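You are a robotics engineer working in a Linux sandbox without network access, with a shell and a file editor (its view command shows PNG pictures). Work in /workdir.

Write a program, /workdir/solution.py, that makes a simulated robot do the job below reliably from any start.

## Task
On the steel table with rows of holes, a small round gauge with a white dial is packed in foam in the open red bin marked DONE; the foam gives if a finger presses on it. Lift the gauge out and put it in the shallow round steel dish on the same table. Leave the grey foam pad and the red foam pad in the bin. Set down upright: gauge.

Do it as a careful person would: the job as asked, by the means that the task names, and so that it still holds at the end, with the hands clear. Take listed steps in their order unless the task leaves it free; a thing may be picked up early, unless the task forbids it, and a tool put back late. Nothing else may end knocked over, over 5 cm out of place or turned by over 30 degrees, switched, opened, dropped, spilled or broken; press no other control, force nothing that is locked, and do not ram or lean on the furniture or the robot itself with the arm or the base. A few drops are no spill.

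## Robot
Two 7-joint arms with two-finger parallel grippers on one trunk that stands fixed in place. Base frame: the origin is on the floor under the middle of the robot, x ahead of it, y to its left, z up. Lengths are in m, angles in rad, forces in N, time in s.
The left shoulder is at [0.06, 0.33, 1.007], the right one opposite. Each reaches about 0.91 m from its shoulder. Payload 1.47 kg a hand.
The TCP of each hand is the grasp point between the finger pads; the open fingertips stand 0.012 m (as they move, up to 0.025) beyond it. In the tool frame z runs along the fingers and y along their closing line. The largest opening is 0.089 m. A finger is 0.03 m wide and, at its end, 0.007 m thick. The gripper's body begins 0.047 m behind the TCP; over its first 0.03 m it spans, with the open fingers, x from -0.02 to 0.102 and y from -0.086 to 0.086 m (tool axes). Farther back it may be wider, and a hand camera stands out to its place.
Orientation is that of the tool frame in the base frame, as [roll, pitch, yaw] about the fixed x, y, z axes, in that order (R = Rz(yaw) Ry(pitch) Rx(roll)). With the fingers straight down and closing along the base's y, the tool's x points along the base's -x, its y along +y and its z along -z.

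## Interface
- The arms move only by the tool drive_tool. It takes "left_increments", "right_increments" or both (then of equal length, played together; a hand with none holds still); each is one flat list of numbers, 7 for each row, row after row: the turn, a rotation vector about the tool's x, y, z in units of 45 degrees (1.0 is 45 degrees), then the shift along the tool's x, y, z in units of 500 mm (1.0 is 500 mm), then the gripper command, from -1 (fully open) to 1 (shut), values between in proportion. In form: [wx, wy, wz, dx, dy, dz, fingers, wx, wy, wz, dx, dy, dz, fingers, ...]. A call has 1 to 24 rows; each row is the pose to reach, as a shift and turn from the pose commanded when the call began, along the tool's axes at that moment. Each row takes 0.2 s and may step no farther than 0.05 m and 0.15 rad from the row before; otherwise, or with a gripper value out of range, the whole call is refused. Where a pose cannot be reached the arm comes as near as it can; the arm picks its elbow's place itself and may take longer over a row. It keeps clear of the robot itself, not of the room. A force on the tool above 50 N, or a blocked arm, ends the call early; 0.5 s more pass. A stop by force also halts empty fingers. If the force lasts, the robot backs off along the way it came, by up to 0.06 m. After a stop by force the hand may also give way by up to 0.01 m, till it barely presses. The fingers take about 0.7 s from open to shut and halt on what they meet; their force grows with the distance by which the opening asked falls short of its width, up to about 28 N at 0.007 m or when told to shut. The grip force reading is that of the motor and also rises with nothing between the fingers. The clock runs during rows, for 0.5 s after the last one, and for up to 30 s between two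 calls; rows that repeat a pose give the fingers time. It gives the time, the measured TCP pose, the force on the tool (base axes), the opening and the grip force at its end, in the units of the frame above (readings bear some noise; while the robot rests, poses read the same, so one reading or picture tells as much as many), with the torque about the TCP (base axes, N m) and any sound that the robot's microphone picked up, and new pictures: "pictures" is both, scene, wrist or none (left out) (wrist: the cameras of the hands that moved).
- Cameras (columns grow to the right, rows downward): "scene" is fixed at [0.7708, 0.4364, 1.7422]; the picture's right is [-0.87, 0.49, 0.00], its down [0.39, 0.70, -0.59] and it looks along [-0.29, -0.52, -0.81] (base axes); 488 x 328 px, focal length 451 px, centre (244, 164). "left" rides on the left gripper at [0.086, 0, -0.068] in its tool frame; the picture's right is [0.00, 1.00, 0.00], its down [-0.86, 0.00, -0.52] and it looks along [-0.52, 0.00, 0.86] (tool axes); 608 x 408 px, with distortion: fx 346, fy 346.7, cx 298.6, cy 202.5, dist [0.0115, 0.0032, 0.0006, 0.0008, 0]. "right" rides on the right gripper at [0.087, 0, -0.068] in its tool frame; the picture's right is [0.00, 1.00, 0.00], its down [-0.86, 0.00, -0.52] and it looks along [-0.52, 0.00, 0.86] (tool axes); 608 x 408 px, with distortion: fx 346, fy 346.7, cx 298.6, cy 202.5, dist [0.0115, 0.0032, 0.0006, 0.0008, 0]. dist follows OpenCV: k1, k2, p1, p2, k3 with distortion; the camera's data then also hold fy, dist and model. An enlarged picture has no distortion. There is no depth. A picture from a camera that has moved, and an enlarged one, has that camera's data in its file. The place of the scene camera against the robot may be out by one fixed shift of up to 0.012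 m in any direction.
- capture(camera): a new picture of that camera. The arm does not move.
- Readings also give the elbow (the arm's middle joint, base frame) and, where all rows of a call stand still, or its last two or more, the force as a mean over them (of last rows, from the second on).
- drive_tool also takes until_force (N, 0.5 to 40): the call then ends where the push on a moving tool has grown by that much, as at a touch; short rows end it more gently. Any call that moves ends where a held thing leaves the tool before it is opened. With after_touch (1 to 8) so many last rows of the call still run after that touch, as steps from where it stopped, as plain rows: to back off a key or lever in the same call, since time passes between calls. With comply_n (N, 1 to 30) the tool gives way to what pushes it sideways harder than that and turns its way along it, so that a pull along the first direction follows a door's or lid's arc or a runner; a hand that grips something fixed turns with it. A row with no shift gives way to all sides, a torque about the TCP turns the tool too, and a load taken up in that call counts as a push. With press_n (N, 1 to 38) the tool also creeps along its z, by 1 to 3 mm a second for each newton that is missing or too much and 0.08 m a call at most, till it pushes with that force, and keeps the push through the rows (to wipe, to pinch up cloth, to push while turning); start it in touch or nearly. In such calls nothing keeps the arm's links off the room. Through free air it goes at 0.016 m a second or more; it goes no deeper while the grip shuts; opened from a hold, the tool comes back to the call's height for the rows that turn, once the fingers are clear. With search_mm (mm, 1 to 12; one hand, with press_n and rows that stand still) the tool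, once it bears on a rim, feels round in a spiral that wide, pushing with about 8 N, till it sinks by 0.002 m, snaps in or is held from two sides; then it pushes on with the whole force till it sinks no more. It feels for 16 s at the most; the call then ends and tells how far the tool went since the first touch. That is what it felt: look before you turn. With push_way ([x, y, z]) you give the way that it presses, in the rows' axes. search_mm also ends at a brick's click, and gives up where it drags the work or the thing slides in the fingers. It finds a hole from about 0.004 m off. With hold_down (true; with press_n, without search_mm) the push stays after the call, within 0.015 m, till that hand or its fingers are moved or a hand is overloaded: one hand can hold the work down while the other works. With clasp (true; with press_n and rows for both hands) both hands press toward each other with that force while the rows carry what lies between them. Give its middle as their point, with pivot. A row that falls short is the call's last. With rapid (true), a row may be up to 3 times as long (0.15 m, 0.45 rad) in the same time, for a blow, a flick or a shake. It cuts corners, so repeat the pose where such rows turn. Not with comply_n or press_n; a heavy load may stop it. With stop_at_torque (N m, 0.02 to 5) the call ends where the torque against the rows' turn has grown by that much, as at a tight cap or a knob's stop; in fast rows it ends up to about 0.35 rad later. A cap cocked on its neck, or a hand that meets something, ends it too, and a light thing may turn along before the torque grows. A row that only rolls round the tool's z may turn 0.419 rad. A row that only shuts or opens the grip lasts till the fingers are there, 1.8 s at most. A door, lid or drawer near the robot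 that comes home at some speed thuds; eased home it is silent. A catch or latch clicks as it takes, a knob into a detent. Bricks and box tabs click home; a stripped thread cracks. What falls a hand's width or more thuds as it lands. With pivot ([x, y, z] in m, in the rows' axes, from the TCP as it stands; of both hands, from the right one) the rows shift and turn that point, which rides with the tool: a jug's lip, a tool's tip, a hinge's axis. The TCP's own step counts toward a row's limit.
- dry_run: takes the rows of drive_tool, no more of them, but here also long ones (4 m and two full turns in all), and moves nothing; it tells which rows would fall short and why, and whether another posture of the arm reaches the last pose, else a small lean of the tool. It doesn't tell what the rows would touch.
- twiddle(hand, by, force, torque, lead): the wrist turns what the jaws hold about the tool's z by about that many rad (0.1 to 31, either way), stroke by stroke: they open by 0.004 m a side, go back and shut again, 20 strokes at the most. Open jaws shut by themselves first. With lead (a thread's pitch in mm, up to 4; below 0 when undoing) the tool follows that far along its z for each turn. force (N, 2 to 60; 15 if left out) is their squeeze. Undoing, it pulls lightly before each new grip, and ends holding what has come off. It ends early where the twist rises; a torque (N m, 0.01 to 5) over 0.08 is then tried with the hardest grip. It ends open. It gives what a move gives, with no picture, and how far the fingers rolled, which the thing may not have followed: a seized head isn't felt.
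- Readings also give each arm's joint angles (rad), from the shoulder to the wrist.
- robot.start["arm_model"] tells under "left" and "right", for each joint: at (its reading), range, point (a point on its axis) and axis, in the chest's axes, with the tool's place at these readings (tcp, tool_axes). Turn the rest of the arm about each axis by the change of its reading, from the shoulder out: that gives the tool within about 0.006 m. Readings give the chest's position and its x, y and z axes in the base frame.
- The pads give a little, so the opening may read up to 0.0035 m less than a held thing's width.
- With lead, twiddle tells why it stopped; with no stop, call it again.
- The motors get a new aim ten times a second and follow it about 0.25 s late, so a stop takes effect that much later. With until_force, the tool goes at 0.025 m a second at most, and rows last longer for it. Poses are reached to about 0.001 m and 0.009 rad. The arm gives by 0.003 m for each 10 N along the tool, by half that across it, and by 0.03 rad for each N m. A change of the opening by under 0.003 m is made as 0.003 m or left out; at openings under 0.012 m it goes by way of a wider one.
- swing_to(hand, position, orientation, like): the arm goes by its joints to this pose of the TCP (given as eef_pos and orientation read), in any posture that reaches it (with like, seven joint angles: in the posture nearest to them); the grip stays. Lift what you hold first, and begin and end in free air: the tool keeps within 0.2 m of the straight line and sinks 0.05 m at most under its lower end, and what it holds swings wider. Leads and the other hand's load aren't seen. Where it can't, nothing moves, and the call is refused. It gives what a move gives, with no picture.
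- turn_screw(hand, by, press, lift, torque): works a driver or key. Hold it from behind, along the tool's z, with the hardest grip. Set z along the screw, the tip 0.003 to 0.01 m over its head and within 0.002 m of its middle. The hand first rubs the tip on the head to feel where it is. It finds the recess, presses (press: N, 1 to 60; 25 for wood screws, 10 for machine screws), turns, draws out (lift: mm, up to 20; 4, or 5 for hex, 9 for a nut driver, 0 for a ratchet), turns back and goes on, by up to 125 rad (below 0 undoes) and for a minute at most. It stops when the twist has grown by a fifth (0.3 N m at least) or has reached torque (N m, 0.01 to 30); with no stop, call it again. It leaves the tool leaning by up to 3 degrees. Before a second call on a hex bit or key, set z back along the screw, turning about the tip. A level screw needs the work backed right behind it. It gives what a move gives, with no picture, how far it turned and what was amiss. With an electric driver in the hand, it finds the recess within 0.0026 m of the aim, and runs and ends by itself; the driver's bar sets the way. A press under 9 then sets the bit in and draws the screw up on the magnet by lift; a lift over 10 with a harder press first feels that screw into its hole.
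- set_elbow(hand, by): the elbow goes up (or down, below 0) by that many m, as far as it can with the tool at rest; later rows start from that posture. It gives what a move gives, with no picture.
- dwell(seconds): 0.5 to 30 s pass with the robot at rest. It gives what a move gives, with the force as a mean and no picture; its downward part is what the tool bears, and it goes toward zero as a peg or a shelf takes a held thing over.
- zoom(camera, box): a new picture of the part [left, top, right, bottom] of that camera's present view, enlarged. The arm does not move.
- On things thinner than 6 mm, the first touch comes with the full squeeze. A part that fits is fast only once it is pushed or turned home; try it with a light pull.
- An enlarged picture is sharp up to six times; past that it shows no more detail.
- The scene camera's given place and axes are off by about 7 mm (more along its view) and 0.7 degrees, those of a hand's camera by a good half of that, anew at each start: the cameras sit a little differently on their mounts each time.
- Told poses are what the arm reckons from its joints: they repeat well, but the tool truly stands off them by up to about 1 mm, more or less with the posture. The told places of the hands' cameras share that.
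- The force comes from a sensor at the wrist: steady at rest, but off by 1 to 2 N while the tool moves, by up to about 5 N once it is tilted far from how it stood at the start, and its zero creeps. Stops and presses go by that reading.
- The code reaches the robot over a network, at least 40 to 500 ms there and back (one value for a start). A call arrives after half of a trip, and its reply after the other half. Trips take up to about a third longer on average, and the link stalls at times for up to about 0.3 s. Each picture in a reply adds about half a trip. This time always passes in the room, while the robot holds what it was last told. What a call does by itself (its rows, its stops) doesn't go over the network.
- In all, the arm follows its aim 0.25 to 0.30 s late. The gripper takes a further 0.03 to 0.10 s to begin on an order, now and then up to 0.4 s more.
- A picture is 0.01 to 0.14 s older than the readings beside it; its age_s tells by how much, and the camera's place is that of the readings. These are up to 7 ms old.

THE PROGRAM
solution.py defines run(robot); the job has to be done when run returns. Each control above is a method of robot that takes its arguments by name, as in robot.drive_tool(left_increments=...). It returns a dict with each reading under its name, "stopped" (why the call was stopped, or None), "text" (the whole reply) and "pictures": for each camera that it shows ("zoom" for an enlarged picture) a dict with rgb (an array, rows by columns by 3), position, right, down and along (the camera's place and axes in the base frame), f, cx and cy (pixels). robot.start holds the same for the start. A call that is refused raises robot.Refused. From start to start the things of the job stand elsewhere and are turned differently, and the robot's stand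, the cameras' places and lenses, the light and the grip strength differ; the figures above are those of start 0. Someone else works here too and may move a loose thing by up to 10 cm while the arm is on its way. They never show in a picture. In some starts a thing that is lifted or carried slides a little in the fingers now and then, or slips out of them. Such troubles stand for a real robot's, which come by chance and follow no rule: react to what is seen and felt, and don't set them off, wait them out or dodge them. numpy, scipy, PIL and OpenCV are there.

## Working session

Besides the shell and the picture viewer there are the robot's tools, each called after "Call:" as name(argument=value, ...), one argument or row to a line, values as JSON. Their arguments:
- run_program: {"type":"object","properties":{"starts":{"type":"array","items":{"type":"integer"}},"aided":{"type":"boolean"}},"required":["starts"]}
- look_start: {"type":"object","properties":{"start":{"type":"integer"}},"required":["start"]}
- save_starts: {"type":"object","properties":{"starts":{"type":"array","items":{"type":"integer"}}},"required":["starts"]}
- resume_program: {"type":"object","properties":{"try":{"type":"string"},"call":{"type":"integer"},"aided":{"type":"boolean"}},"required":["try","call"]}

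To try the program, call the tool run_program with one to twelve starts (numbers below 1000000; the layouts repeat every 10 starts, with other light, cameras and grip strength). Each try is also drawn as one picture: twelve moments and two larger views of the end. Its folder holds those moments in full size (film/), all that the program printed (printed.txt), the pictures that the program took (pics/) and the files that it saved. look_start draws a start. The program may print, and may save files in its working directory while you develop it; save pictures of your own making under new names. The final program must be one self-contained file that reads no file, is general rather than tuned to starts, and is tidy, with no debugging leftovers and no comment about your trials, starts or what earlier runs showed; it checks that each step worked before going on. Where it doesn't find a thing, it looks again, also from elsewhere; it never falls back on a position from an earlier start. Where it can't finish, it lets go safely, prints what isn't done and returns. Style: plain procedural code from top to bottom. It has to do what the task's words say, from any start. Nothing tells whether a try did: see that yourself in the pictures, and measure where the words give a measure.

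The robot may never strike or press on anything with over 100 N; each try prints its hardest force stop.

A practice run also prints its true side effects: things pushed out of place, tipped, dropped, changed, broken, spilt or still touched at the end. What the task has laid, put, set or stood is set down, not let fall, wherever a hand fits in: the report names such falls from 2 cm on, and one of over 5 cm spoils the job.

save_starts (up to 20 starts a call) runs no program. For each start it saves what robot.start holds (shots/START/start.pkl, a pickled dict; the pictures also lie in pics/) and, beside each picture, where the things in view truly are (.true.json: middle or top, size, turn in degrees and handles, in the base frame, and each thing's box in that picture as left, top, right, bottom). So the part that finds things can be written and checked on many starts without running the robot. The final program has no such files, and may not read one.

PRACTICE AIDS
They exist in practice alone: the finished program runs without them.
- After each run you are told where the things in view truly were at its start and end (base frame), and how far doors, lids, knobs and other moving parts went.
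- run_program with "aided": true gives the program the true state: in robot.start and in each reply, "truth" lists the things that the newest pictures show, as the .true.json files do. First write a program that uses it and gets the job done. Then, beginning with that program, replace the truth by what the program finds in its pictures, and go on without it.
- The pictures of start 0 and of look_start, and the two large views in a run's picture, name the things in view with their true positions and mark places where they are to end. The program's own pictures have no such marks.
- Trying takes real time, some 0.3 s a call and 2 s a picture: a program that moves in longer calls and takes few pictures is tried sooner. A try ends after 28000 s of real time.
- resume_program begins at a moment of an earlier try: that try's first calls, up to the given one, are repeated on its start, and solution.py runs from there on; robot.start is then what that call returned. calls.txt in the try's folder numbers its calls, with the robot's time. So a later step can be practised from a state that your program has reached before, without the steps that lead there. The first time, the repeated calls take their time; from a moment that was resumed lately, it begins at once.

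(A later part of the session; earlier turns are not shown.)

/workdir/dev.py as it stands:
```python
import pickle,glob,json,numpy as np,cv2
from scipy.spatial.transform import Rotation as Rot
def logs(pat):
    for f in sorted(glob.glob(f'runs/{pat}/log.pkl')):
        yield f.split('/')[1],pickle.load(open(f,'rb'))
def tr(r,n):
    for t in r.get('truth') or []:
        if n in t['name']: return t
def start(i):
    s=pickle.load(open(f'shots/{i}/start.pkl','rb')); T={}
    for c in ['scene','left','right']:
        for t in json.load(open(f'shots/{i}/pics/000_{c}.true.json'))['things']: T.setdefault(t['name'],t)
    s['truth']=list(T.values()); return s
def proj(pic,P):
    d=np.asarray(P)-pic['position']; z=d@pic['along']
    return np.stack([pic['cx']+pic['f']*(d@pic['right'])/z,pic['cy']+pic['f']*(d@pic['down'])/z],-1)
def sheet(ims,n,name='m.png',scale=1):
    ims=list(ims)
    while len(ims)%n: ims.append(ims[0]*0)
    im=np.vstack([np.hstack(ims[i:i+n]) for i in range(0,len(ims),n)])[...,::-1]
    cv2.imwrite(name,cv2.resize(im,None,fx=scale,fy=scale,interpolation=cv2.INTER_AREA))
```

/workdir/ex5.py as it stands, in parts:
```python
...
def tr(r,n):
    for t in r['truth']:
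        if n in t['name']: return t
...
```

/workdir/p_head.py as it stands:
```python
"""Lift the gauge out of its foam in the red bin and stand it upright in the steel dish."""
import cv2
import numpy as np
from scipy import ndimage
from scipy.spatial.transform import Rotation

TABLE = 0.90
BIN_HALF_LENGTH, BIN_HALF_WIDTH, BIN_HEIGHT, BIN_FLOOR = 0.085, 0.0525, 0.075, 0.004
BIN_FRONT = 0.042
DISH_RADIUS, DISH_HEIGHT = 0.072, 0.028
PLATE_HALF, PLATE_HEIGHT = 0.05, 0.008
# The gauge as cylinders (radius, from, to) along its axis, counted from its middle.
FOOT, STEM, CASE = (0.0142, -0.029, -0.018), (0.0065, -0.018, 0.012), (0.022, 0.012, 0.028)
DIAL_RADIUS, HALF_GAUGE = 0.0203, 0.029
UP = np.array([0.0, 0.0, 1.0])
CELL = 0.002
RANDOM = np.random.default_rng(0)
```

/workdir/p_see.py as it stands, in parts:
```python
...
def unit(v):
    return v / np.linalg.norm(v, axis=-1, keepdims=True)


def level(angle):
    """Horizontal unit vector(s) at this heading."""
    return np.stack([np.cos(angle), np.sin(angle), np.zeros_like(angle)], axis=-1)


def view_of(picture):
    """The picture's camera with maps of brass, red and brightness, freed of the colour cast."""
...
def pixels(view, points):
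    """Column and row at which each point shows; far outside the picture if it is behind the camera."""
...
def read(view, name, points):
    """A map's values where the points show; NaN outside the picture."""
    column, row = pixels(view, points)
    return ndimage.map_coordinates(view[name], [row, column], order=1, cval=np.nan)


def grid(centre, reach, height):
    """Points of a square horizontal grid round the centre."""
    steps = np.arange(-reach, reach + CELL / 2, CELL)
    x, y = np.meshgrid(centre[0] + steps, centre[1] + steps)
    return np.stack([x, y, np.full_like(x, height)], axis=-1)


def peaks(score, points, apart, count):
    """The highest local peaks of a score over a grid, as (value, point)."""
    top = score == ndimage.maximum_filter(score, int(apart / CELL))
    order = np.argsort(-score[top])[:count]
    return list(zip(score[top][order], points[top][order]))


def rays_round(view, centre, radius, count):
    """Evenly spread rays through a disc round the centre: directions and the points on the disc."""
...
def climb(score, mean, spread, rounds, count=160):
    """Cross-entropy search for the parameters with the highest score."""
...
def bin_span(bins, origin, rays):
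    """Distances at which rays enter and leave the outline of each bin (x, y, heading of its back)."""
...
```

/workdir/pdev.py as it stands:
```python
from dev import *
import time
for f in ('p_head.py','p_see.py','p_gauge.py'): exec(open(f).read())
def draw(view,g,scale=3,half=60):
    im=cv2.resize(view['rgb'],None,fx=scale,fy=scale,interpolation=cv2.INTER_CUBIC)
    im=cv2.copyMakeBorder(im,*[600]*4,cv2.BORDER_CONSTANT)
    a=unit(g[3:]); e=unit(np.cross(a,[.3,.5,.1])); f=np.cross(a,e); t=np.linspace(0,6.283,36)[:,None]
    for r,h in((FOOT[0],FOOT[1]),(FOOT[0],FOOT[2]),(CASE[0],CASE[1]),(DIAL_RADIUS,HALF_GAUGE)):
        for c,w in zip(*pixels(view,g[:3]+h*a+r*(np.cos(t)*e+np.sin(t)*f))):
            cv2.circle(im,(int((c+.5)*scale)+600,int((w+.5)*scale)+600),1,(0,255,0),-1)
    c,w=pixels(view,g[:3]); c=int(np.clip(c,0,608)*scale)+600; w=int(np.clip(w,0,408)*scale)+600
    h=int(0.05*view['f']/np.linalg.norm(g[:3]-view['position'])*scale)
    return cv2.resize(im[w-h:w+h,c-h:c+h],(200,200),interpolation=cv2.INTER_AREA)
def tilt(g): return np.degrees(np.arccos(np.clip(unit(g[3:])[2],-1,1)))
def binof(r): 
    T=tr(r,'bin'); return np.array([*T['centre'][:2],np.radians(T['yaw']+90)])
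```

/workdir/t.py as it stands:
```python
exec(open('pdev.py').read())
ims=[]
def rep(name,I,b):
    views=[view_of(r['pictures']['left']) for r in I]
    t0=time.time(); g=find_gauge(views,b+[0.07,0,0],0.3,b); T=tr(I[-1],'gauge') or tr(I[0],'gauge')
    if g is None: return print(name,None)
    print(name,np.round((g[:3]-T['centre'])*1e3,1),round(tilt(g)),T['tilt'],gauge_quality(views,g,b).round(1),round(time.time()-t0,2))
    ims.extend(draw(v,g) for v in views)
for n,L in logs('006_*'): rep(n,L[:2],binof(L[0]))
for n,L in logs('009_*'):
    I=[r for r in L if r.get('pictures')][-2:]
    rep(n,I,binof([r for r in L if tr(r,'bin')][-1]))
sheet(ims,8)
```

View /workdir/m.png

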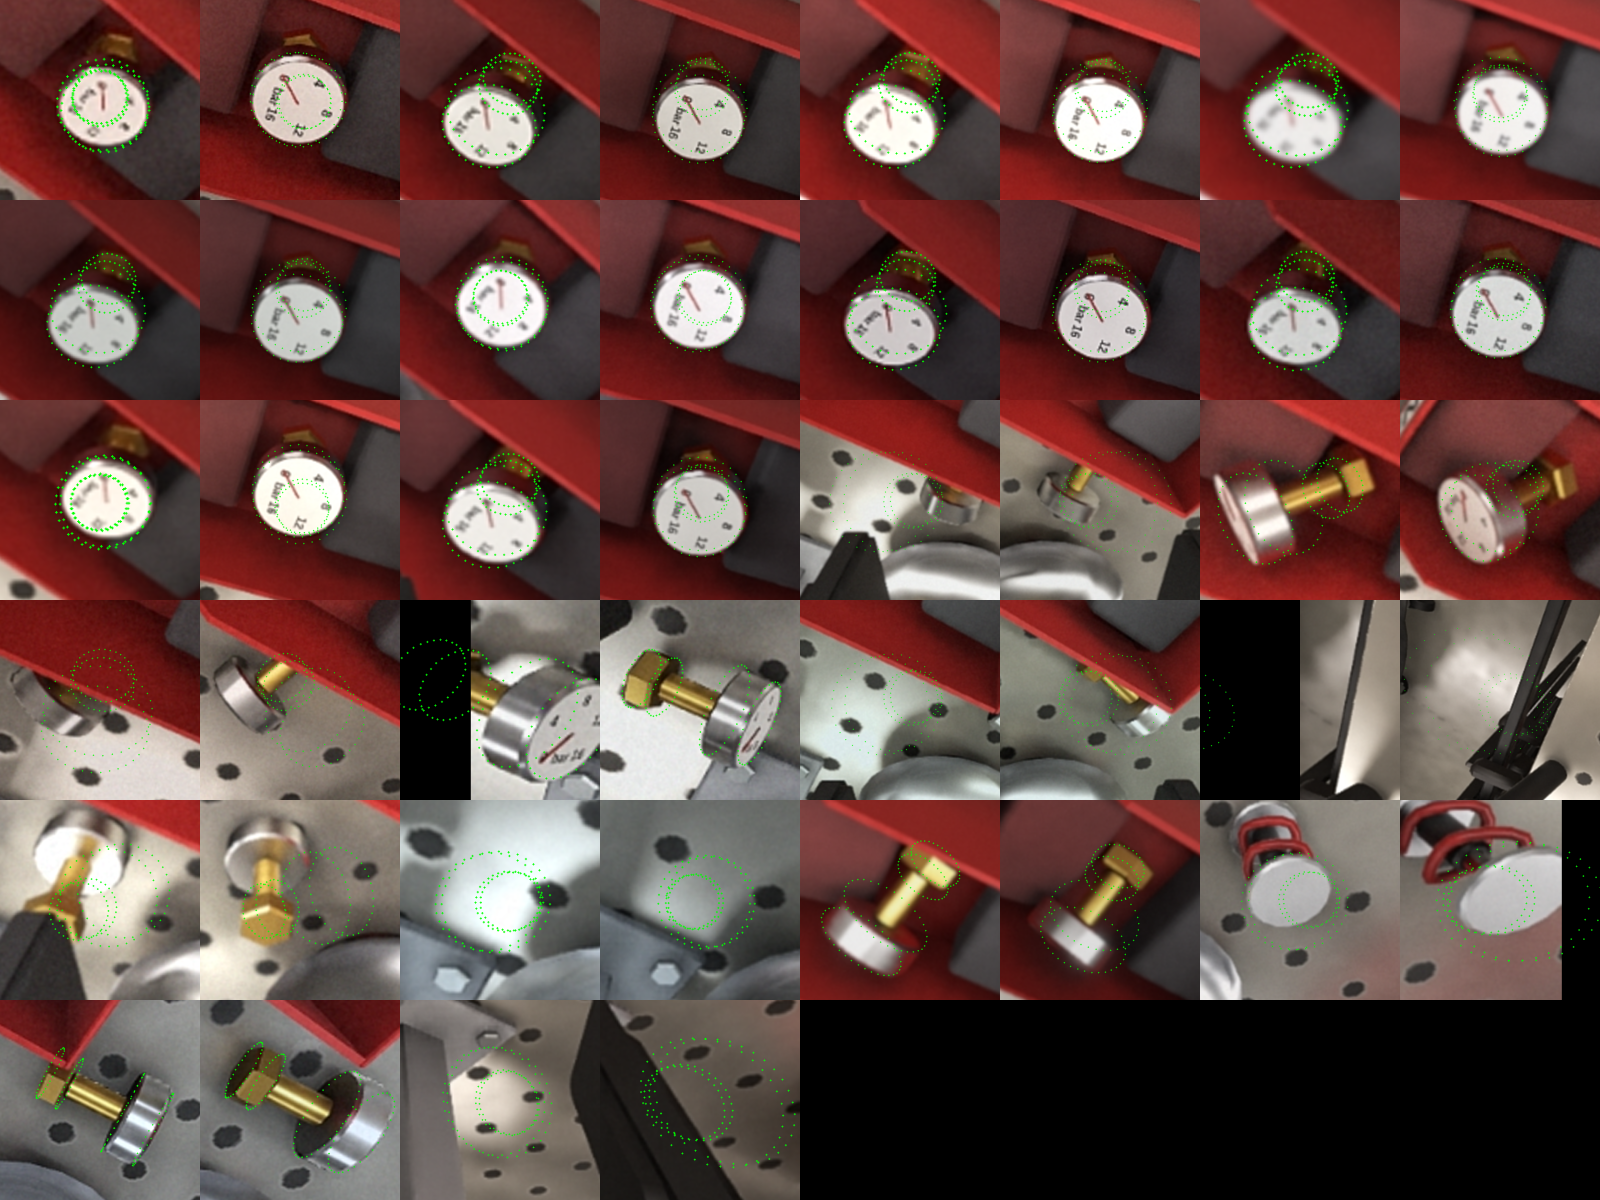

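```bash
cd /workdir; cat > p_gauge.py <<'E'


# ---------------------------------------------------------------- the gauge

def gauge_hits(gauges, origin, rays):
    """For each gauge (middle, axis) and ray: the distance to its brass parts and to its case."""
    axis = unit(gauges[:, 3:]).astype(np.float32)
    start = (origin - gauges[:, :3]).astype(np.float32)
    rays = rays.T.astype(np.float32)
    slope = axis @ rays + 1e-7
    height = np.sum(start * axis, axis=1)[:, None]
    a = np.maximum(1 - slope * slope, 1e-6)
    b = start @ rays - slope * height
    c = np.sum(start * start, axis=1)[:, None] - height * height
    hits = []
    for radius, low, high in (FOOT, STEM, CASE):
        square = b * b - a * (c - radius * radius)
        root = np.sqrt(np.maximum(square, 0))
        first, second = (low - height) / slope, (high - height) / slope
        enter = np.maximum((-b - root) / a, np.minimum(first, second))
        leave = np.minimum((-b + root) / a, np.maximum(first, second))
        hits.append(np.where((square > 0) & (enter < leave), enter, np.inf))
    return np.minimum(hits[0], hits[1]), hits[2]


def bin_wall(bin_pose, origin, rays):
    """Distance beyond which one of the bin's walls hides what lies on each ray."""
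    if bin_pose is None:
        return np.full(len(rays), np.inf)
    enter, leave = (span[0] for span in bin_span(bin_pose[None], origin, rays))
    point = origin + rays * enter[:, None] - np.array([*bin_pose[:2], TABLE])
    opening = np.minimum(BIN_HEIGHT, BIN_HALF_LENGTH + BIN_FRONT + point @ level(bin_pose[2]))
    return np.where(enter < leave, np.where(point[:, 2] > opening - 1e-4, leave, enter) + 0.008, np.inf)


def brass_evidence(view, gauges, centre, radius, count, bin_pose):
    """For each gauge, in cm2: the brass that is seen on it and the brass that should be seen."""
    rays, points = rays_round(view, centre, radius, count)
    brass = read(view, 'brass', points)
    rays, brass = rays[np.isfinite(brass)], brass[np.isfinite(brass)]
    to_brass, to_case = gauge_hits(gauges, view['position'], rays)
    shown = np.float32(to_brass < np.minimum(to_case, bin_wall(bin_pose, view['position'], rays)))
    area = np.pi * (100 * radius) ** 2 / count
    return shown @ (brass + 1) / 2 * area, shown.sum(axis=1) * area


def edge_evidence(view, gauges, width):
    """For each gauge: the share of its case's outline that lies on edges in the picture."""
    middle, axis = gauges[:, None, :3], unit(gauges[:, None, 3:])
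    sight = unit(view['position'] - middle - 0.02 * axis)
    side = unit(np.cross(axis, sight))
    near = np.cross(side, axis)
    turn = (np.arange(24)[:, None] + 0.5) * np.pi / 12
    radial, tangent = np.cos(turn) * side + np.sin(turn) * near, np.cos(turn) * near - np.sin(turn) * side
    flank = np.concatenate([middle + h * axis + s * CASE[0] * side for h in (0.016, 0.02, 0.024) for s in (-1, 1)], axis=1)
    points = np.concatenate([middle + CASE[2] * axis + 0.021 * radial, middle + CASE[1] * axis + CASE[0] * radial, flank], axis=1)
    normal = np.cross(np.concatenate([tangent, tangent, np.repeat(axis, 6, axis=1)], axis=1), sight)
    facing, front = np.sum(axis * sight, axis=2), np.sin(turn).T > 0
    shown = np.hstack([front | (facing > 0), front | (facing < 0), np.ones((len(gauges), 6), bool)])
    length = np.linalg.norm(normal, axis=2) * shown
    step = width * unit(normal)
    edge = abs(read(view, 'white', points + step) - read(view, 'white', points - step))
    return np.sum(length * np.tanh(np.nan_to_num(edge, nan=0.1) / 0.5), axis=1) / length.sum(axis=1)


def gauge_scores(views, gauges, centre, radius, count, width, bin_pose):
    total = 0.0
    for view in views:
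        seen, due = brass_evidence(view, gauges, centre, radius, count, bin_pose)
        total = total + 2 * seen - due + 6 * edge_evidence(view, gauges, width)
    return total / len(views)


def fit_gauge(views, gauge, shift, swing, bin_pose, keep=lambda gauges: gauges):
    """Refine a gauge's middle and axis; keep() puts candidates where the gauge can be."""
    for count, radius, width, scale in ((800, 0.04 + 1.5 * shift, 0.0025, 1.0), (2000, 0.038, 0.0012, 0.3)):
        gauge = climb(lambda gauges, mean: gauge_scores(views, keep(gauges), keep(mean[None])[0, :3], radius, count, width, bin_pose),
                      gauge, scale * np.repeat([shift, swing], 3), 10, 120)
        gauge = keep(gauge[None])[0]
        gauge[3:] = unit(gauge[3:])
    return gauge


def gauge_quality(views, gauge, bin_pose):
    """Evidence averaged over the views: brass seen, brass due, share of the case's outline on edges."""
    return np.mean([[*brass_evidence(view, gauge[None], gauge[:3], 0.04, 6000, bin_pose),
                     edge_evidence(view, gauge[None], 0.0015)] for view in views], axis=0)[:, 0]


def gauge_hints(view, near, reach):
    """Places that look like brass or like a dial, as (point, where along the gauge's axis that would be)."""
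    points = grid(near, reach, TABLE + 0.03)
    brass = cv2.GaussianBlur(np.float32(read(view, 'brass', points) > 0), (0, 0), 0.006 / CELL)
    hints = [(point, -0.014) for value, point in peaks(brass, points, 0.05, 3) if value > 0.08]
    points = grid(near, reach, TABLE + 0.06)
    white = np.float32(np.nan_to_num(read(view, 'white', points), nan=6.0))
    ring = np.hypot(*np.mgrid[-15:16, -15:16]) * CELL
    disc = cv2.GaussianBlur(white, (0, 0), 0.012 / CELL) - cv2.dilate(white, np.uint8(abs(ring - 0.028) < 0.001))
    return hints + [(point, HALF_GAUGE) for value, point in peaks(disc, points, 0.05, 1) if value > 0.15]


def find_gauge(views, near, reach, bin_pose):
    """The gauge's middle and axis from two or more views, or None."""
    starts = []
    for view in views:
        for point, along in gauge_hints(view, near, reach):
            ray = (point - view['position']) / (point[2] - view['position'][2])
            axes = unit(RANDOM.normal(size=(700, 3)) + (UP * 2 if along > 0 else 0))
            axes[:100] = UP
            middles = point + np.outer(RANDOM.uniform(TABLE + 0.005, TABLE + 0.09, 700) - point[2], ray) - along * axes
            gauges = np.hstack([middles, axes])
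            scores = gauge_scores(views, gauges, point + ray * 0.01, 0.085, 2000, 0.003, bin_pose)
            starts += [(scores[i], gauges[i]) for i in np.argsort(-scores)[:12]]
    chosen = []
    for score, gauge in sorted(starts, key=lambda pair: -pair[0]):
        if len(chosen) < 5 and all(np.linalg.norm((gauge - other) * [25, 25, 25, 1, 1, 1]) > 0.7 for other in chosen):
            chosen.append(gauge)
    best, best_score = None, 0.0
    for gauge in chosen:
        gauge = fit_gauge(views, gauge, 0.005, 0.2, bin_pose)
        seen, due, edges = gauge_quality(views, gauge, bin_pose)
        if 2 * seen - due + 6 * edges > best_score:
            best, best_score = gauge, 2 * seen - due + 6 * edges
    return best
E
sed -i 's/round(1),round(time/round(2),round(time/' t.py; python t.py
```

```text
006_start0 [ 0.1  1.3 -3.5] 4 0 [1.71 1.93 0.82] 1.74
006_start1 [ 0.7 -7.   2.2] 7 0 [1.28 1.55 0.81] 1.84
006_start2 [0.1 0.5 3.9] 7 0 [1.51 1.71 0.85] 1.26
006_start3 [10.7 -9.6 -1.5] 18 0 [0.57 0.67 0.82] 1.76
006_start4 [ 1.8 -3.4  0.3] 5 0 [1.68 1.92 0.81] 2.1
006_start5 [16.5 -6.8 -5.3] 31 0 [0.   0.   0.95] 1.66
006_start6 [-2.4 -1.5  8.9] 7 0 [1.42 1.86 0.77] 1.59
006_start7 [ 1.3 -1.6 -0. ] 5 0 [1.59 2.22 0.8 ] 1.37
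006_start8 [ 3.9  0.1 -3. ] 5 0 [1.78 2.09 0.8 ] 1.95
006_start9 [ 7.5 -7.3 -4.1] 16 0 [0.72 0.83 0.83] 1.21
009_start20 [-4.4 -7.3 35.1] 42 78 [0.   0.   0.37] 0.98
009_start21 [ 3.3 -1.1 -0.7] 52 52 [5.68 6.94 0.69] 1.71
009_start22 [ 18.1  -6.8 -27.2] 74 78 [1.25 1.31 0.42] 1.72
009_start23 [ 2.   0.2 -6. ] 78 78 [3.7  4.41 0.66] 1.37
009_start24 [ 4.1  0.5 12.6] 22 78 [0.48 0.53 0.28] 0.36
009_start25 [-25.6  -0.3  -3.2] 71 78 [2.11 2.74 0.27] 1.3
009_start26 [-4.2  0.9 -9.2] 160 180 [6.31 8.73 0.34] 1.35
009_start27 [-25.3 -18.9  33.3] 42 80 [0.   0.   0.28] 0.78
009_start28 [ 0.8 -8.   4.5] 61 62 [6.34 7.64 0.61] 1.34
009_start29 [-1.6  1.6  7.6] 75 78 [6.25 7.57 0.33] 1.29
009_start30 [ 1.7  0.9 -2.6] 74 77 [6.64 7.44 0.54] 1.09
009_start31 None
```

View /workdir/m.png

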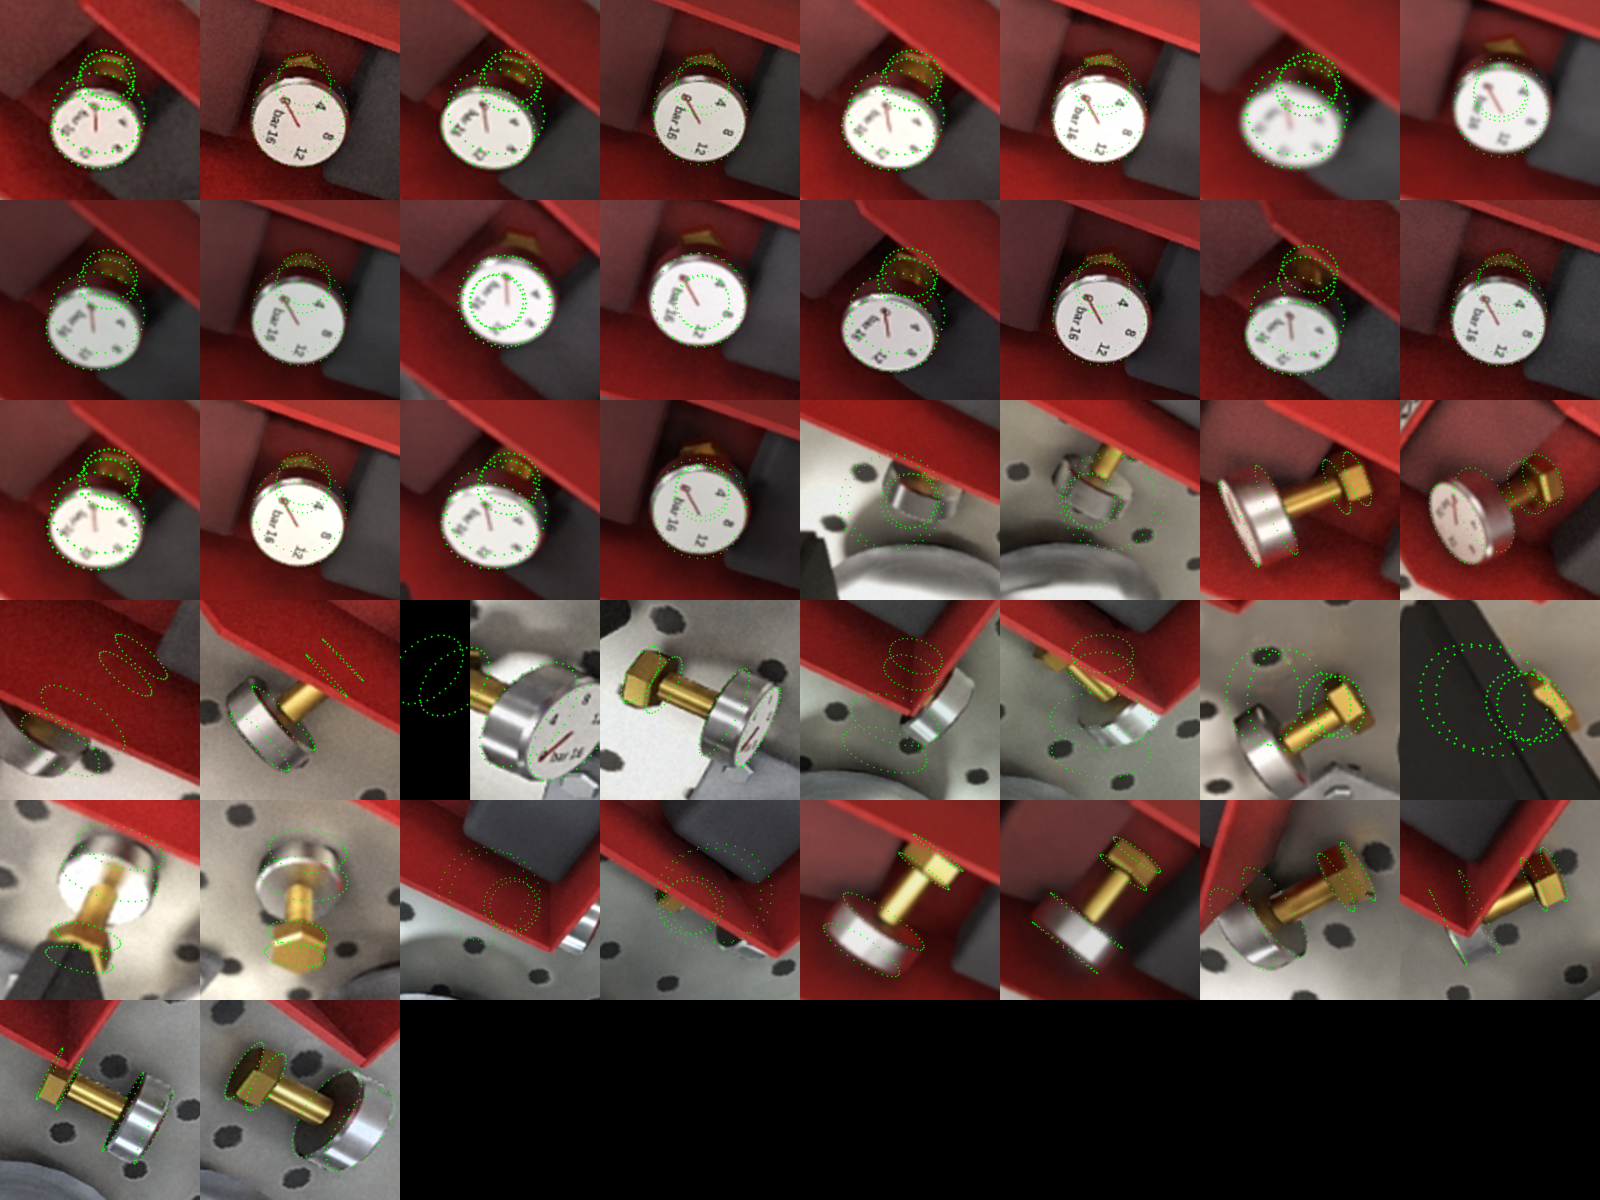

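```bash
cd /workdir; python - <<'E'
s=open('p_gauge.py').read()
s=s.replace("""    facing, front = np.sum(axis * sight, axis=2), np.sin(turn).T > 0
    shown = np.hstack([front | (facing > 0), front | (facing < 0), np.ones((len(gauges), 6), bool)])
""","""    facing = np.sum(axis * sight, axis=2)
    far_rim = (np.sin(turn).T > 0) * np.minimum(1, 2 * (1 - facing * facing))
    shown = np.hstack([np.where(facing > 0, 1, far_rim), np.where(facing < 0, 1, far_rim), np.ones((len(gauges), 6))])
""")
s=s.replace("""    return np.sum(length * np.tanh(np.nan_to_num(edge, nan=0.1) / 0.5), axis=1) / length.sum(axis=1)""",
"""    return np.sum(length * (np.tanh(np.nan_to_num(edge, nan=0.1) / 0.5) - 0.15), axis=1) / 30""")
s=s.replace('''def gauge_scores(views, gauges, centre, radius, count, width, bin_pose):
    total = 0.0
''','''def underside(gauges):
    """Height of each gauge's lowest point."""
    rise = unit(gauges[..., 3:])[..., 2]
    lean = np.sqrt(np.maximum(1 - rise * rise, 0))
    return gauges[..., 2] + np.min([h * rise - r * lean for r, *ends in (FOOT, CASE) for h in ends], axis=0)


def gauge_scores(views, gauges, centre, radius, count, width, bin_pose):
    total = -200 * len(views) * np.maximum(TABLE - 0.005 - underside(gauges), 0)
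''')
open('p_gauge.py','w').write(s)
E
cat >> t.py <<'E'
print('upright, single views')
for n,L in logs('00[68]_*'):
    b=binof(L[0]); T=np.array(tr(L[0],'gauge')['centre']); out=[]
    for r in L[:3]:
        v=view_of(r['pictures']['left'])
        def keep(G): return np.column_stack([G[:,:2],np.tile([T[2],0,0,1],(len(G),1))])
        g=fit_gauge([v],np.r_[T,0,0,1],0.005,0.01,b,keep)
        out.append((np.round((g[:2]-T[:2])*1e3,1).tolist(),gauge_quality([v],g,b).round(2).tolist()))
    g=fit_gauge([v],g,0.004,0.1,b)
    print(n,*out,np.round((g[:3]-T)*1e3,1),round(tilt(g)))
E
python t.py
```

```text
006_start0 [-0.   1.4 -3.5] 4 0 [1.73 1.96 0.74] 1.08
006_start1 [ 0.6 -6.9  2.2] 6 0 [1.34 1.68 0.73] 1.48
006_start2 [-0.5  0.7  4.3] 6 0 [1.55 1.8  0.76] 1.1
006_start3 [ 6.  -7.8  3.8] 17 0 [0.64 0.83 0.69] 1.38
006_start4 [ 1.4 -3.   0.9] 5 0 [1.68 1.94 0.74] 1.93
006_start5 [ 3.1 -1.1 -2.1] 4 0 [1.07 1.29 0.74] 2.72
006_start6 [-3.  -0.9  9.5] 6 0 [1.47 1.97 0.7 ] 1.83
006_start7 [ 1.1 -1.4 -0.3] 5 0 [1.63 2.3  0.73] 1.36
006_start8 [ 3.4  0.2 -2.4] 5 0 [1.76 2.04 0.72] 1.55
006_start9 [ 0.5 -3.1  0. ] 5 0 [1.2  1.82 0.76] 0.94
009_start20 [-8.4  2.6 23.4] 9 78 [0.21 0.35 0.23] 0.89
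009_start21 [ 3.3 -1.  -0.6] 52 52 [5.69 6.94 0.56] 1.72
009_start22 [ 7.6  8.  21. ] 18 78 [0.87 0.93 0.11] 1.01
009_start23 [ 0.8  1.7 -3.7] 79 78 [3.63 4.32 0.53] 1.45
009_start24 [ 2.4 -0.  20.8] 21 78 [0.52 0.77 0.19] 0.43
009_start25 [-29.9  -1.1   0.6] 72 78 [2.15 2.88 0.1 ] 1.43
009_start26 [-3.7 -0.4 -5.7] 179 180 [6.16 9.24 0.32] 1.31
009_start27 [ -5.2 -16.7  17.1] 47 80 [0.   0.01 0.15] 0.74
009_start28 [ 1.  -8.   4.4] 61 62 [6.35 7.67 0.46] 1.27
009_start29 [-1.6  1.6  7.3] 75 78 [6.26 7.62 0.18] 1.13
009_start30 [ 1.1  0.8 -1.7] 75 77 [6.6  7.44 0.4 ] 1.01
009_start31 None
upright, single views
006_start0 ([-3.1, 1.7], [2.75, 3.59, 0.66]) ([-2.0, 1.9], [1.16, 1.73, 0.69]) ([-1.4, 2.3], [2.29, 2.75, 0.73]) [ 1.8 -0.2 -3.8] 5
006_start1 ([2.1, -7.7], [2.49, 3.83, 0.73]) ([-0.4, -6.5], [1.14, 1.91, 0.74]) ([-0.6, -6.2], [2.47, 3.9, 0.77]) [ 2.4 -8.8 -2.6] 8
006_start2 ([1.0, 0.3], [2.72, 3.63, 0.7]) ([-0.1, 0.1], [1.14, 1.8, 0.7]) ([0.0, 0.2], [2.61, 3.29, 0.76]) [ 2.8 -1.9 -3. ] 7
006_start3 ([4.1, -4.9], [1.58, 4.11, 0.66]) ([2.9, -4.4], [1.35, 1.95, 0.72]) ([3.4, -4.8], [2.44, 4.01, 0.74]) [ 6.4 -7.7 -1.4] 9
006_start4 ([1.4, -2.7], [2.75, 3.71, 0.68]) ([0.4, -3.4], [1.15, 1.9, 0.74]) ([1.0, -3.6], [2.48, 3.85, 0.76]) [ 4.1 -6.3 -2.5] 8
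006_start5 ([1.1, -0.4], [1.35, 2.16, 0.69]) ([2.0, -0.8], [1.23, 1.9, 0.73]) ([2.4, -1.9], [2.47, 3.81, 0.75]) [ 4.9 -3.9 -2.1] 7
006_start6 ([4.3, -4.8], [3.02, 4.35, 0.65]) ([-0.1, -1.7], [1.27, 1.88, 0.68]) ([-0.8, 0.8], [2.63, 3.12, 0.73]) [-1.6  1.8  3. ] 6
006_start7 ([-1.0, -1.6], [2.36, 3.79, 0.66]) ([-0.2, -1.5], [1.2, 1.86, 0.73]) ([-0.3, -1.0], [2.59, 3.49, 0.78]) [ 2.1 -3.  -2.2] 6
006_start8 ([0.5, 2.0], [2.84, 3.74, 0.69]) ([1.5, -0.3], [1.14, 1.83, 0.72]) ([2.4, -0.9], [2.43, 3.78, 0.73]) [ 6.6 -3.8 -4.4] 7
006_start9 ([-1.2, -2.0], [1.76, 3.03, 0.72]) ([-1.3, -3.2], [0.96, 1.77, 0.72]) ([0.3, -3.5], [2.43, 3.76, 0.71]) [ 4.2 -7.7 -4.9] 7
008_start0 ([-3.1, 2.0], [2.75, 3.6, 0.66]) ([-1.9, 2.0], [1.15, 1.72, 0.69]) ([-1.1, 2.4], [2.33, 2.81, 0.73]) [ 2.2 -0.4 -4. ] 6
008_start1 ([1.7, -7.6], [2.43, 3.82, 0.74]) ([-0.2, -6.3], [1.14, 1.94, 0.73]) ([-0.4, -6.1], [2.49, 3.87, 0.78]) [ 2.9 -8.6 -2.6] 8
008_start5 ([1.1, -0.4], [1.35, 2.15, 0.69]) ([2.0, 0.0], [1.19, 1.83, 0.72]) ([3.2, -1.6], [2.47, 3.85, 0.75]) [ 6.3 -3.9 -2.4] 8
008_start8 ([0.5, 2.3], [2.82, 3.74, 0.7]) ([2.2, 0.5], [1.12, 1.86, 0.72]) ([2.7, -1.8], [2.46, 3.82, 0.74]) [ 6.6 -4.6 -3.8] 8
008_start9 ([-1.5, -2.0], [1.7, 2.95, 0.73]) ([-1.4, -3.4], [0.93, 1.78, 0.72]) ([0.0, -3.3], [2.44, 3.76, 0.72]) [ 3.5 -7.3 -4.5] 7
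```

```bash
cd /workdir; cat > t.py <<'E'
exec(open('pdev.py').read())
ims=[]
acc=[]
for n,L in logs('006_*'):
    r=L[1]; p=np.array(r['left_eef_pos']); R=Rotation.from_euler('xyz',r['left_orientation']).as_matrix()
    v=r['pictures']['left']; w=r['left_grip_width']
    print(n,w,((v['position']-p)@R).round(4),(v['along']@R).round(4),(v['right']@R).round(4),v['f'],v['cx'],v['cy'])
    if len(ims)<3:
        im=cv2.resize(np.uint8(255*(v['rgb']/255)**0.6),None,fx=3,fy=3,interpolation=cv2.INTER_CUBIC)
        for s in(-1,1):
            for q in [(.015,.007,.012),(.015,0,.012),(-.015,0,.012),(-.015,0,-.02),(.015,0,-.02),(.015,.007,0)]:
                c,ro=pixels(v,p+R@np.array([q[0],s*(w/2+q[1]),q[2]]))
                cv2.circle(im,(int((c+.5)*3),int((ro+.5)*3)),3,(0,255,0),-1)
        ims.append(im[720:])
sheet(ims,1,scale=0.9)
E
python t.py
```

```text
006_start0 0.0887 [ 0.0871  0.0005 -0.0683] [-5.158e-01  5.000e-04  8.568e-01] [ 5.e-04  1.e+00 -2.e-04] 346.0 298.6 202.5
006_start1 0.0888 [ 0.0869 -0.0005 -0.0678] [-0.5187 -0.0019  0.855 ] [-0.0018  1.      0.0012] 346.0 298.6 202.5
006_start2 0.0888 [ 0.0873  0.0003 -0.0679] [-5.178e-01  3.000e-04  8.555e-01] [ 2.0000e-04  1.0001e+00 -1.0000e-04] 346.0 298.6 202.5
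006_start3 0.0889 [ 0.0858 -0.0003 -0.068 ] [-5.154e-01  3.000e-04  8.570e-01] [-2.000e-04  9.999e-01 -6.000e-04] 346.0 298.6 202.5
006_start4 0.0889 [ 0.0866 -0.0007 -0.0679] [-0.5165 -0.0014  0.8563] [-1.1e-03  1.0e+00  9.0e-04] 346.0 298.6 202.5
006_start5 0.0888 [ 0.0863  0.0005 -0.0681] [-5.177e-01  2.000e-04  8.556e-01] [1.2e-03 1.0e+00 4.0e-04] 346.0 298.6 202.5
006_start6 0.0887 [ 0.0873  0.0003 -0.0683] [-0.5189  0.0012  0.8549] [ 8.e-04  1.e+00 -9.e-04] 346.0 298.6 202.5
006_start7 0.0887 [ 0.0871  0.0005 -0.0681] [-0.5163 -0.001   0.8564] [3.0e-04 1.0e+00 1.5e-03] 346.0 298.6 202.5
006_start8 0.0888 [ 0.0862 -0.0004 -0.0677] [-0.5166 -0.0009  0.8562] [-1.2000e-03  1.0001e+00  4.0000e-04] 346.0 298.6 202.5
006_start9 0.089 [ 0.0858 -0.0005 -0.068 ] [-0.5183 -0.001   0.8552] [9.0e-04 1.0e+00 1.6e-03] 346.0 298.6 202.5
```

View /workdir/m.png

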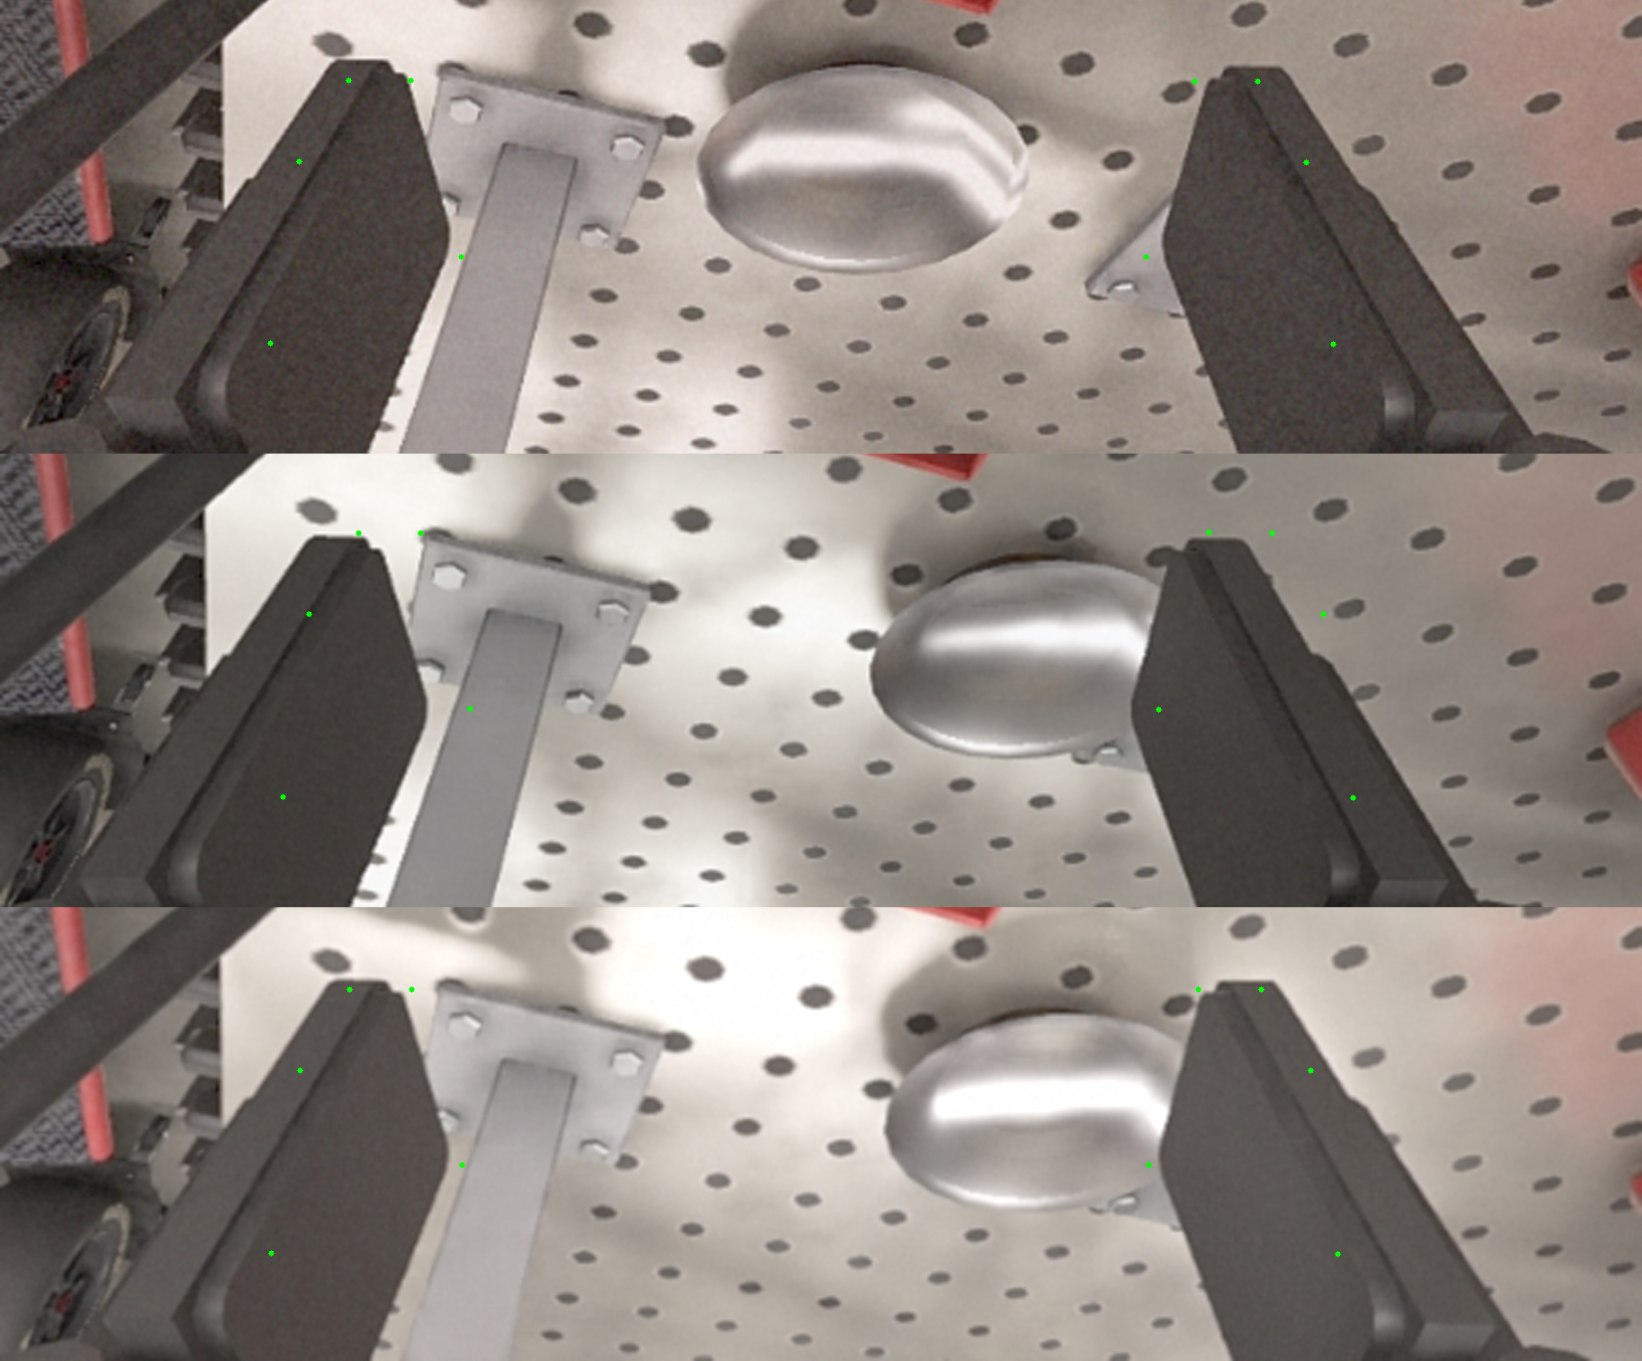

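```bash
cd /workdir; cat > t.py <<'E'
exec(open('pdev.py').read())
from scipy.optimize import minimize
def pose(r): return np.array(r['left_eef_pos']),Rotation.from_euler('xyz',r['left_orientation']).as_matrix()
def fscore(view,p,R,w,outline,offs,width):
    t=np.linspace(0.15,0.85,6)[:,None,None]
    tot=0
    for s in(-1,1):
        c=(outline+[0,w/2,0])*[1,s,1]
        P=p+(c[:-1]+t*(c[1:]-c[:-1])).reshape(-1,3)@R.T
        T=np.tile(c[1:]-c[:-1],(6,1))@R.T
        n=-s*width*unit(np.cross(T,P-view['position']))
        P=P-(offs@R.T)[:,None]
        tot=tot+np.mean(np.tanh(np.nan_to_num(read(view,'grey',P+n)-read(view,'grey',P-n))/0.6),1)/2
    return tot
D=[]
for n,L in logs('006_*'):
    r=L[1]; D.append((n,view_of(r['pictures']['left']),*pose(r),r['left_grip_width'],L))
O=np.array([(.015,.011,.002),(.015,.0085,.0132),(.015,.001,.0132),(-.0135,.001,.0125),(-.015,.001,-.012)])
def cal(d,O):
    off=np.zeros(3)
    for sp,wd in((.003,.002),(.0008,.0006)):
        off=climb(lambda o,m:fscore(*d[1:5],O,o,wd),off,[sp]*3,8,100)
    return off,fscore(*d[1:5],O,off[None],.0006)[0]
for it in range(4):
    res=[cal(d,O) for d in D]; offs=np.array([r[0] for r in res])
    print(np.round([r[1] for r in res],2),offs.mean(0).round(4))
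    def mk(x): return O+np.array([[0,x[0],0],[0,x[1],x[2]],[0,x[3],x[4]],[x[5],x[3],x[4]],[x[6],x[3],0]])*1e-3
    x=minimize(lambda x:-np.mean([fscore(*d[1:5],mk(x),o[None],.0006)[0] for d,o in zip(D,offs)]),np.zeros(7),method='Powell',options=dict(maxiter=3,xtol=.02),bounds=[(-2,2)]*7).x
    O=mk(x)
print(O.round(4)); print((offs*1e3).round(1))
# true offsets from the gauge
E=[]
for d,o in zip(D,offs):
    L=d[5]; b=binof(L[0]); T=np.array(tr(L[0],'gauge')['centre']); out=[]
    for r in L[:3]:
        v=view_of(r['pictures']['left']); v['position']=v['position']+pose(r)[1]@o
        def keep(G): return np.column_stack([G[:,:2],np.tile([T[2],0,0,1],(len(G),1))])
        g=fit_gauge([v],np.r_[T,0,0,1],0.005,0.01,b,keep)
        out+=list((g[:2]-T[:2])*1e3)
    E.append(out)
E=np.array(E); print(E.round(1)); print(E.mean(0).round(1),E.std(0).round(1))
E
python t.py
```

```text
[0.81 0.83 0.83 0.79 0.79 0.81 0.68 0.83 0.8  0.64] [0.0019 0.001  0.0006]
[0.88 0.91 0.91 0.88 0.88 0.89 0.75 0.9  0.87 0.71] [0.0019 0.001  0.0005]
[0.88 0.91 0.91 0.88 0.88 0.89 0.75 0.9  0.87 0.71] [0.0019 0.001  0.0005]
[0.88 0.91 0.91 0.88 0.88 0.89 0.75 0.9  0.87 0.71] [0.0019 0.001  0.0005]
[[ 0.015   0.0094  0.002 ]
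 [ 0.015   0.0095  0.014 ]
 [ 0.015   0.0011  0.013 ]
 [-0.0143  0.0011  0.0123]
 [-0.0142  0.0011 -0.012 ]]
[[-1.4 -0.4  0.5]
 [ 2.2  4.4  0.3]
 [-0.1  0.3  0.5]
 [ 5.6  1.1  0.5]
 [ 3.1  1.  -1.1]
 [ 3.4 -0.8 -0.5]
 [-1.5  1.4  9.8]
 [ 0.8  1.8  1. ]
 [ 3.3 -0.9 -2.8]
 [ 3.3  1.7 -2.8]]
[[-1.9  1.5 -0.8  1.  -0.1  0.8]
 [-0.6 -2.9 -0.6 -1.3  0.1 -1. ]
 [ 0.6  0.7 -0.3 -0.   0.2  0.5]
 [-2.1 -3.4 -2.3 -0.9 -1.7  0.7]
 [-1.3 -1.8 -1.6 -1.4 -1.  -0.5]
 [-2.1 -1.4 -1.2  0.2 -1.2  0.3]
 [-1.7 -0.8 -1.9  0.6 -0.6  2.5]
 [-2.7  0.6 -0.5  0.7 -0.1  1.1]
 [-0.7  0.6 -1.1 -0.3 -0.5  0.5]
 [-2.7 -1.4 -2.3 -0.7 -1.1 -0.2]]
[-1.5 -0.8 -1.3 -0.2 -0.6  0.5] [1.  1.6 0.7 0.8 0.6 0.9]
```

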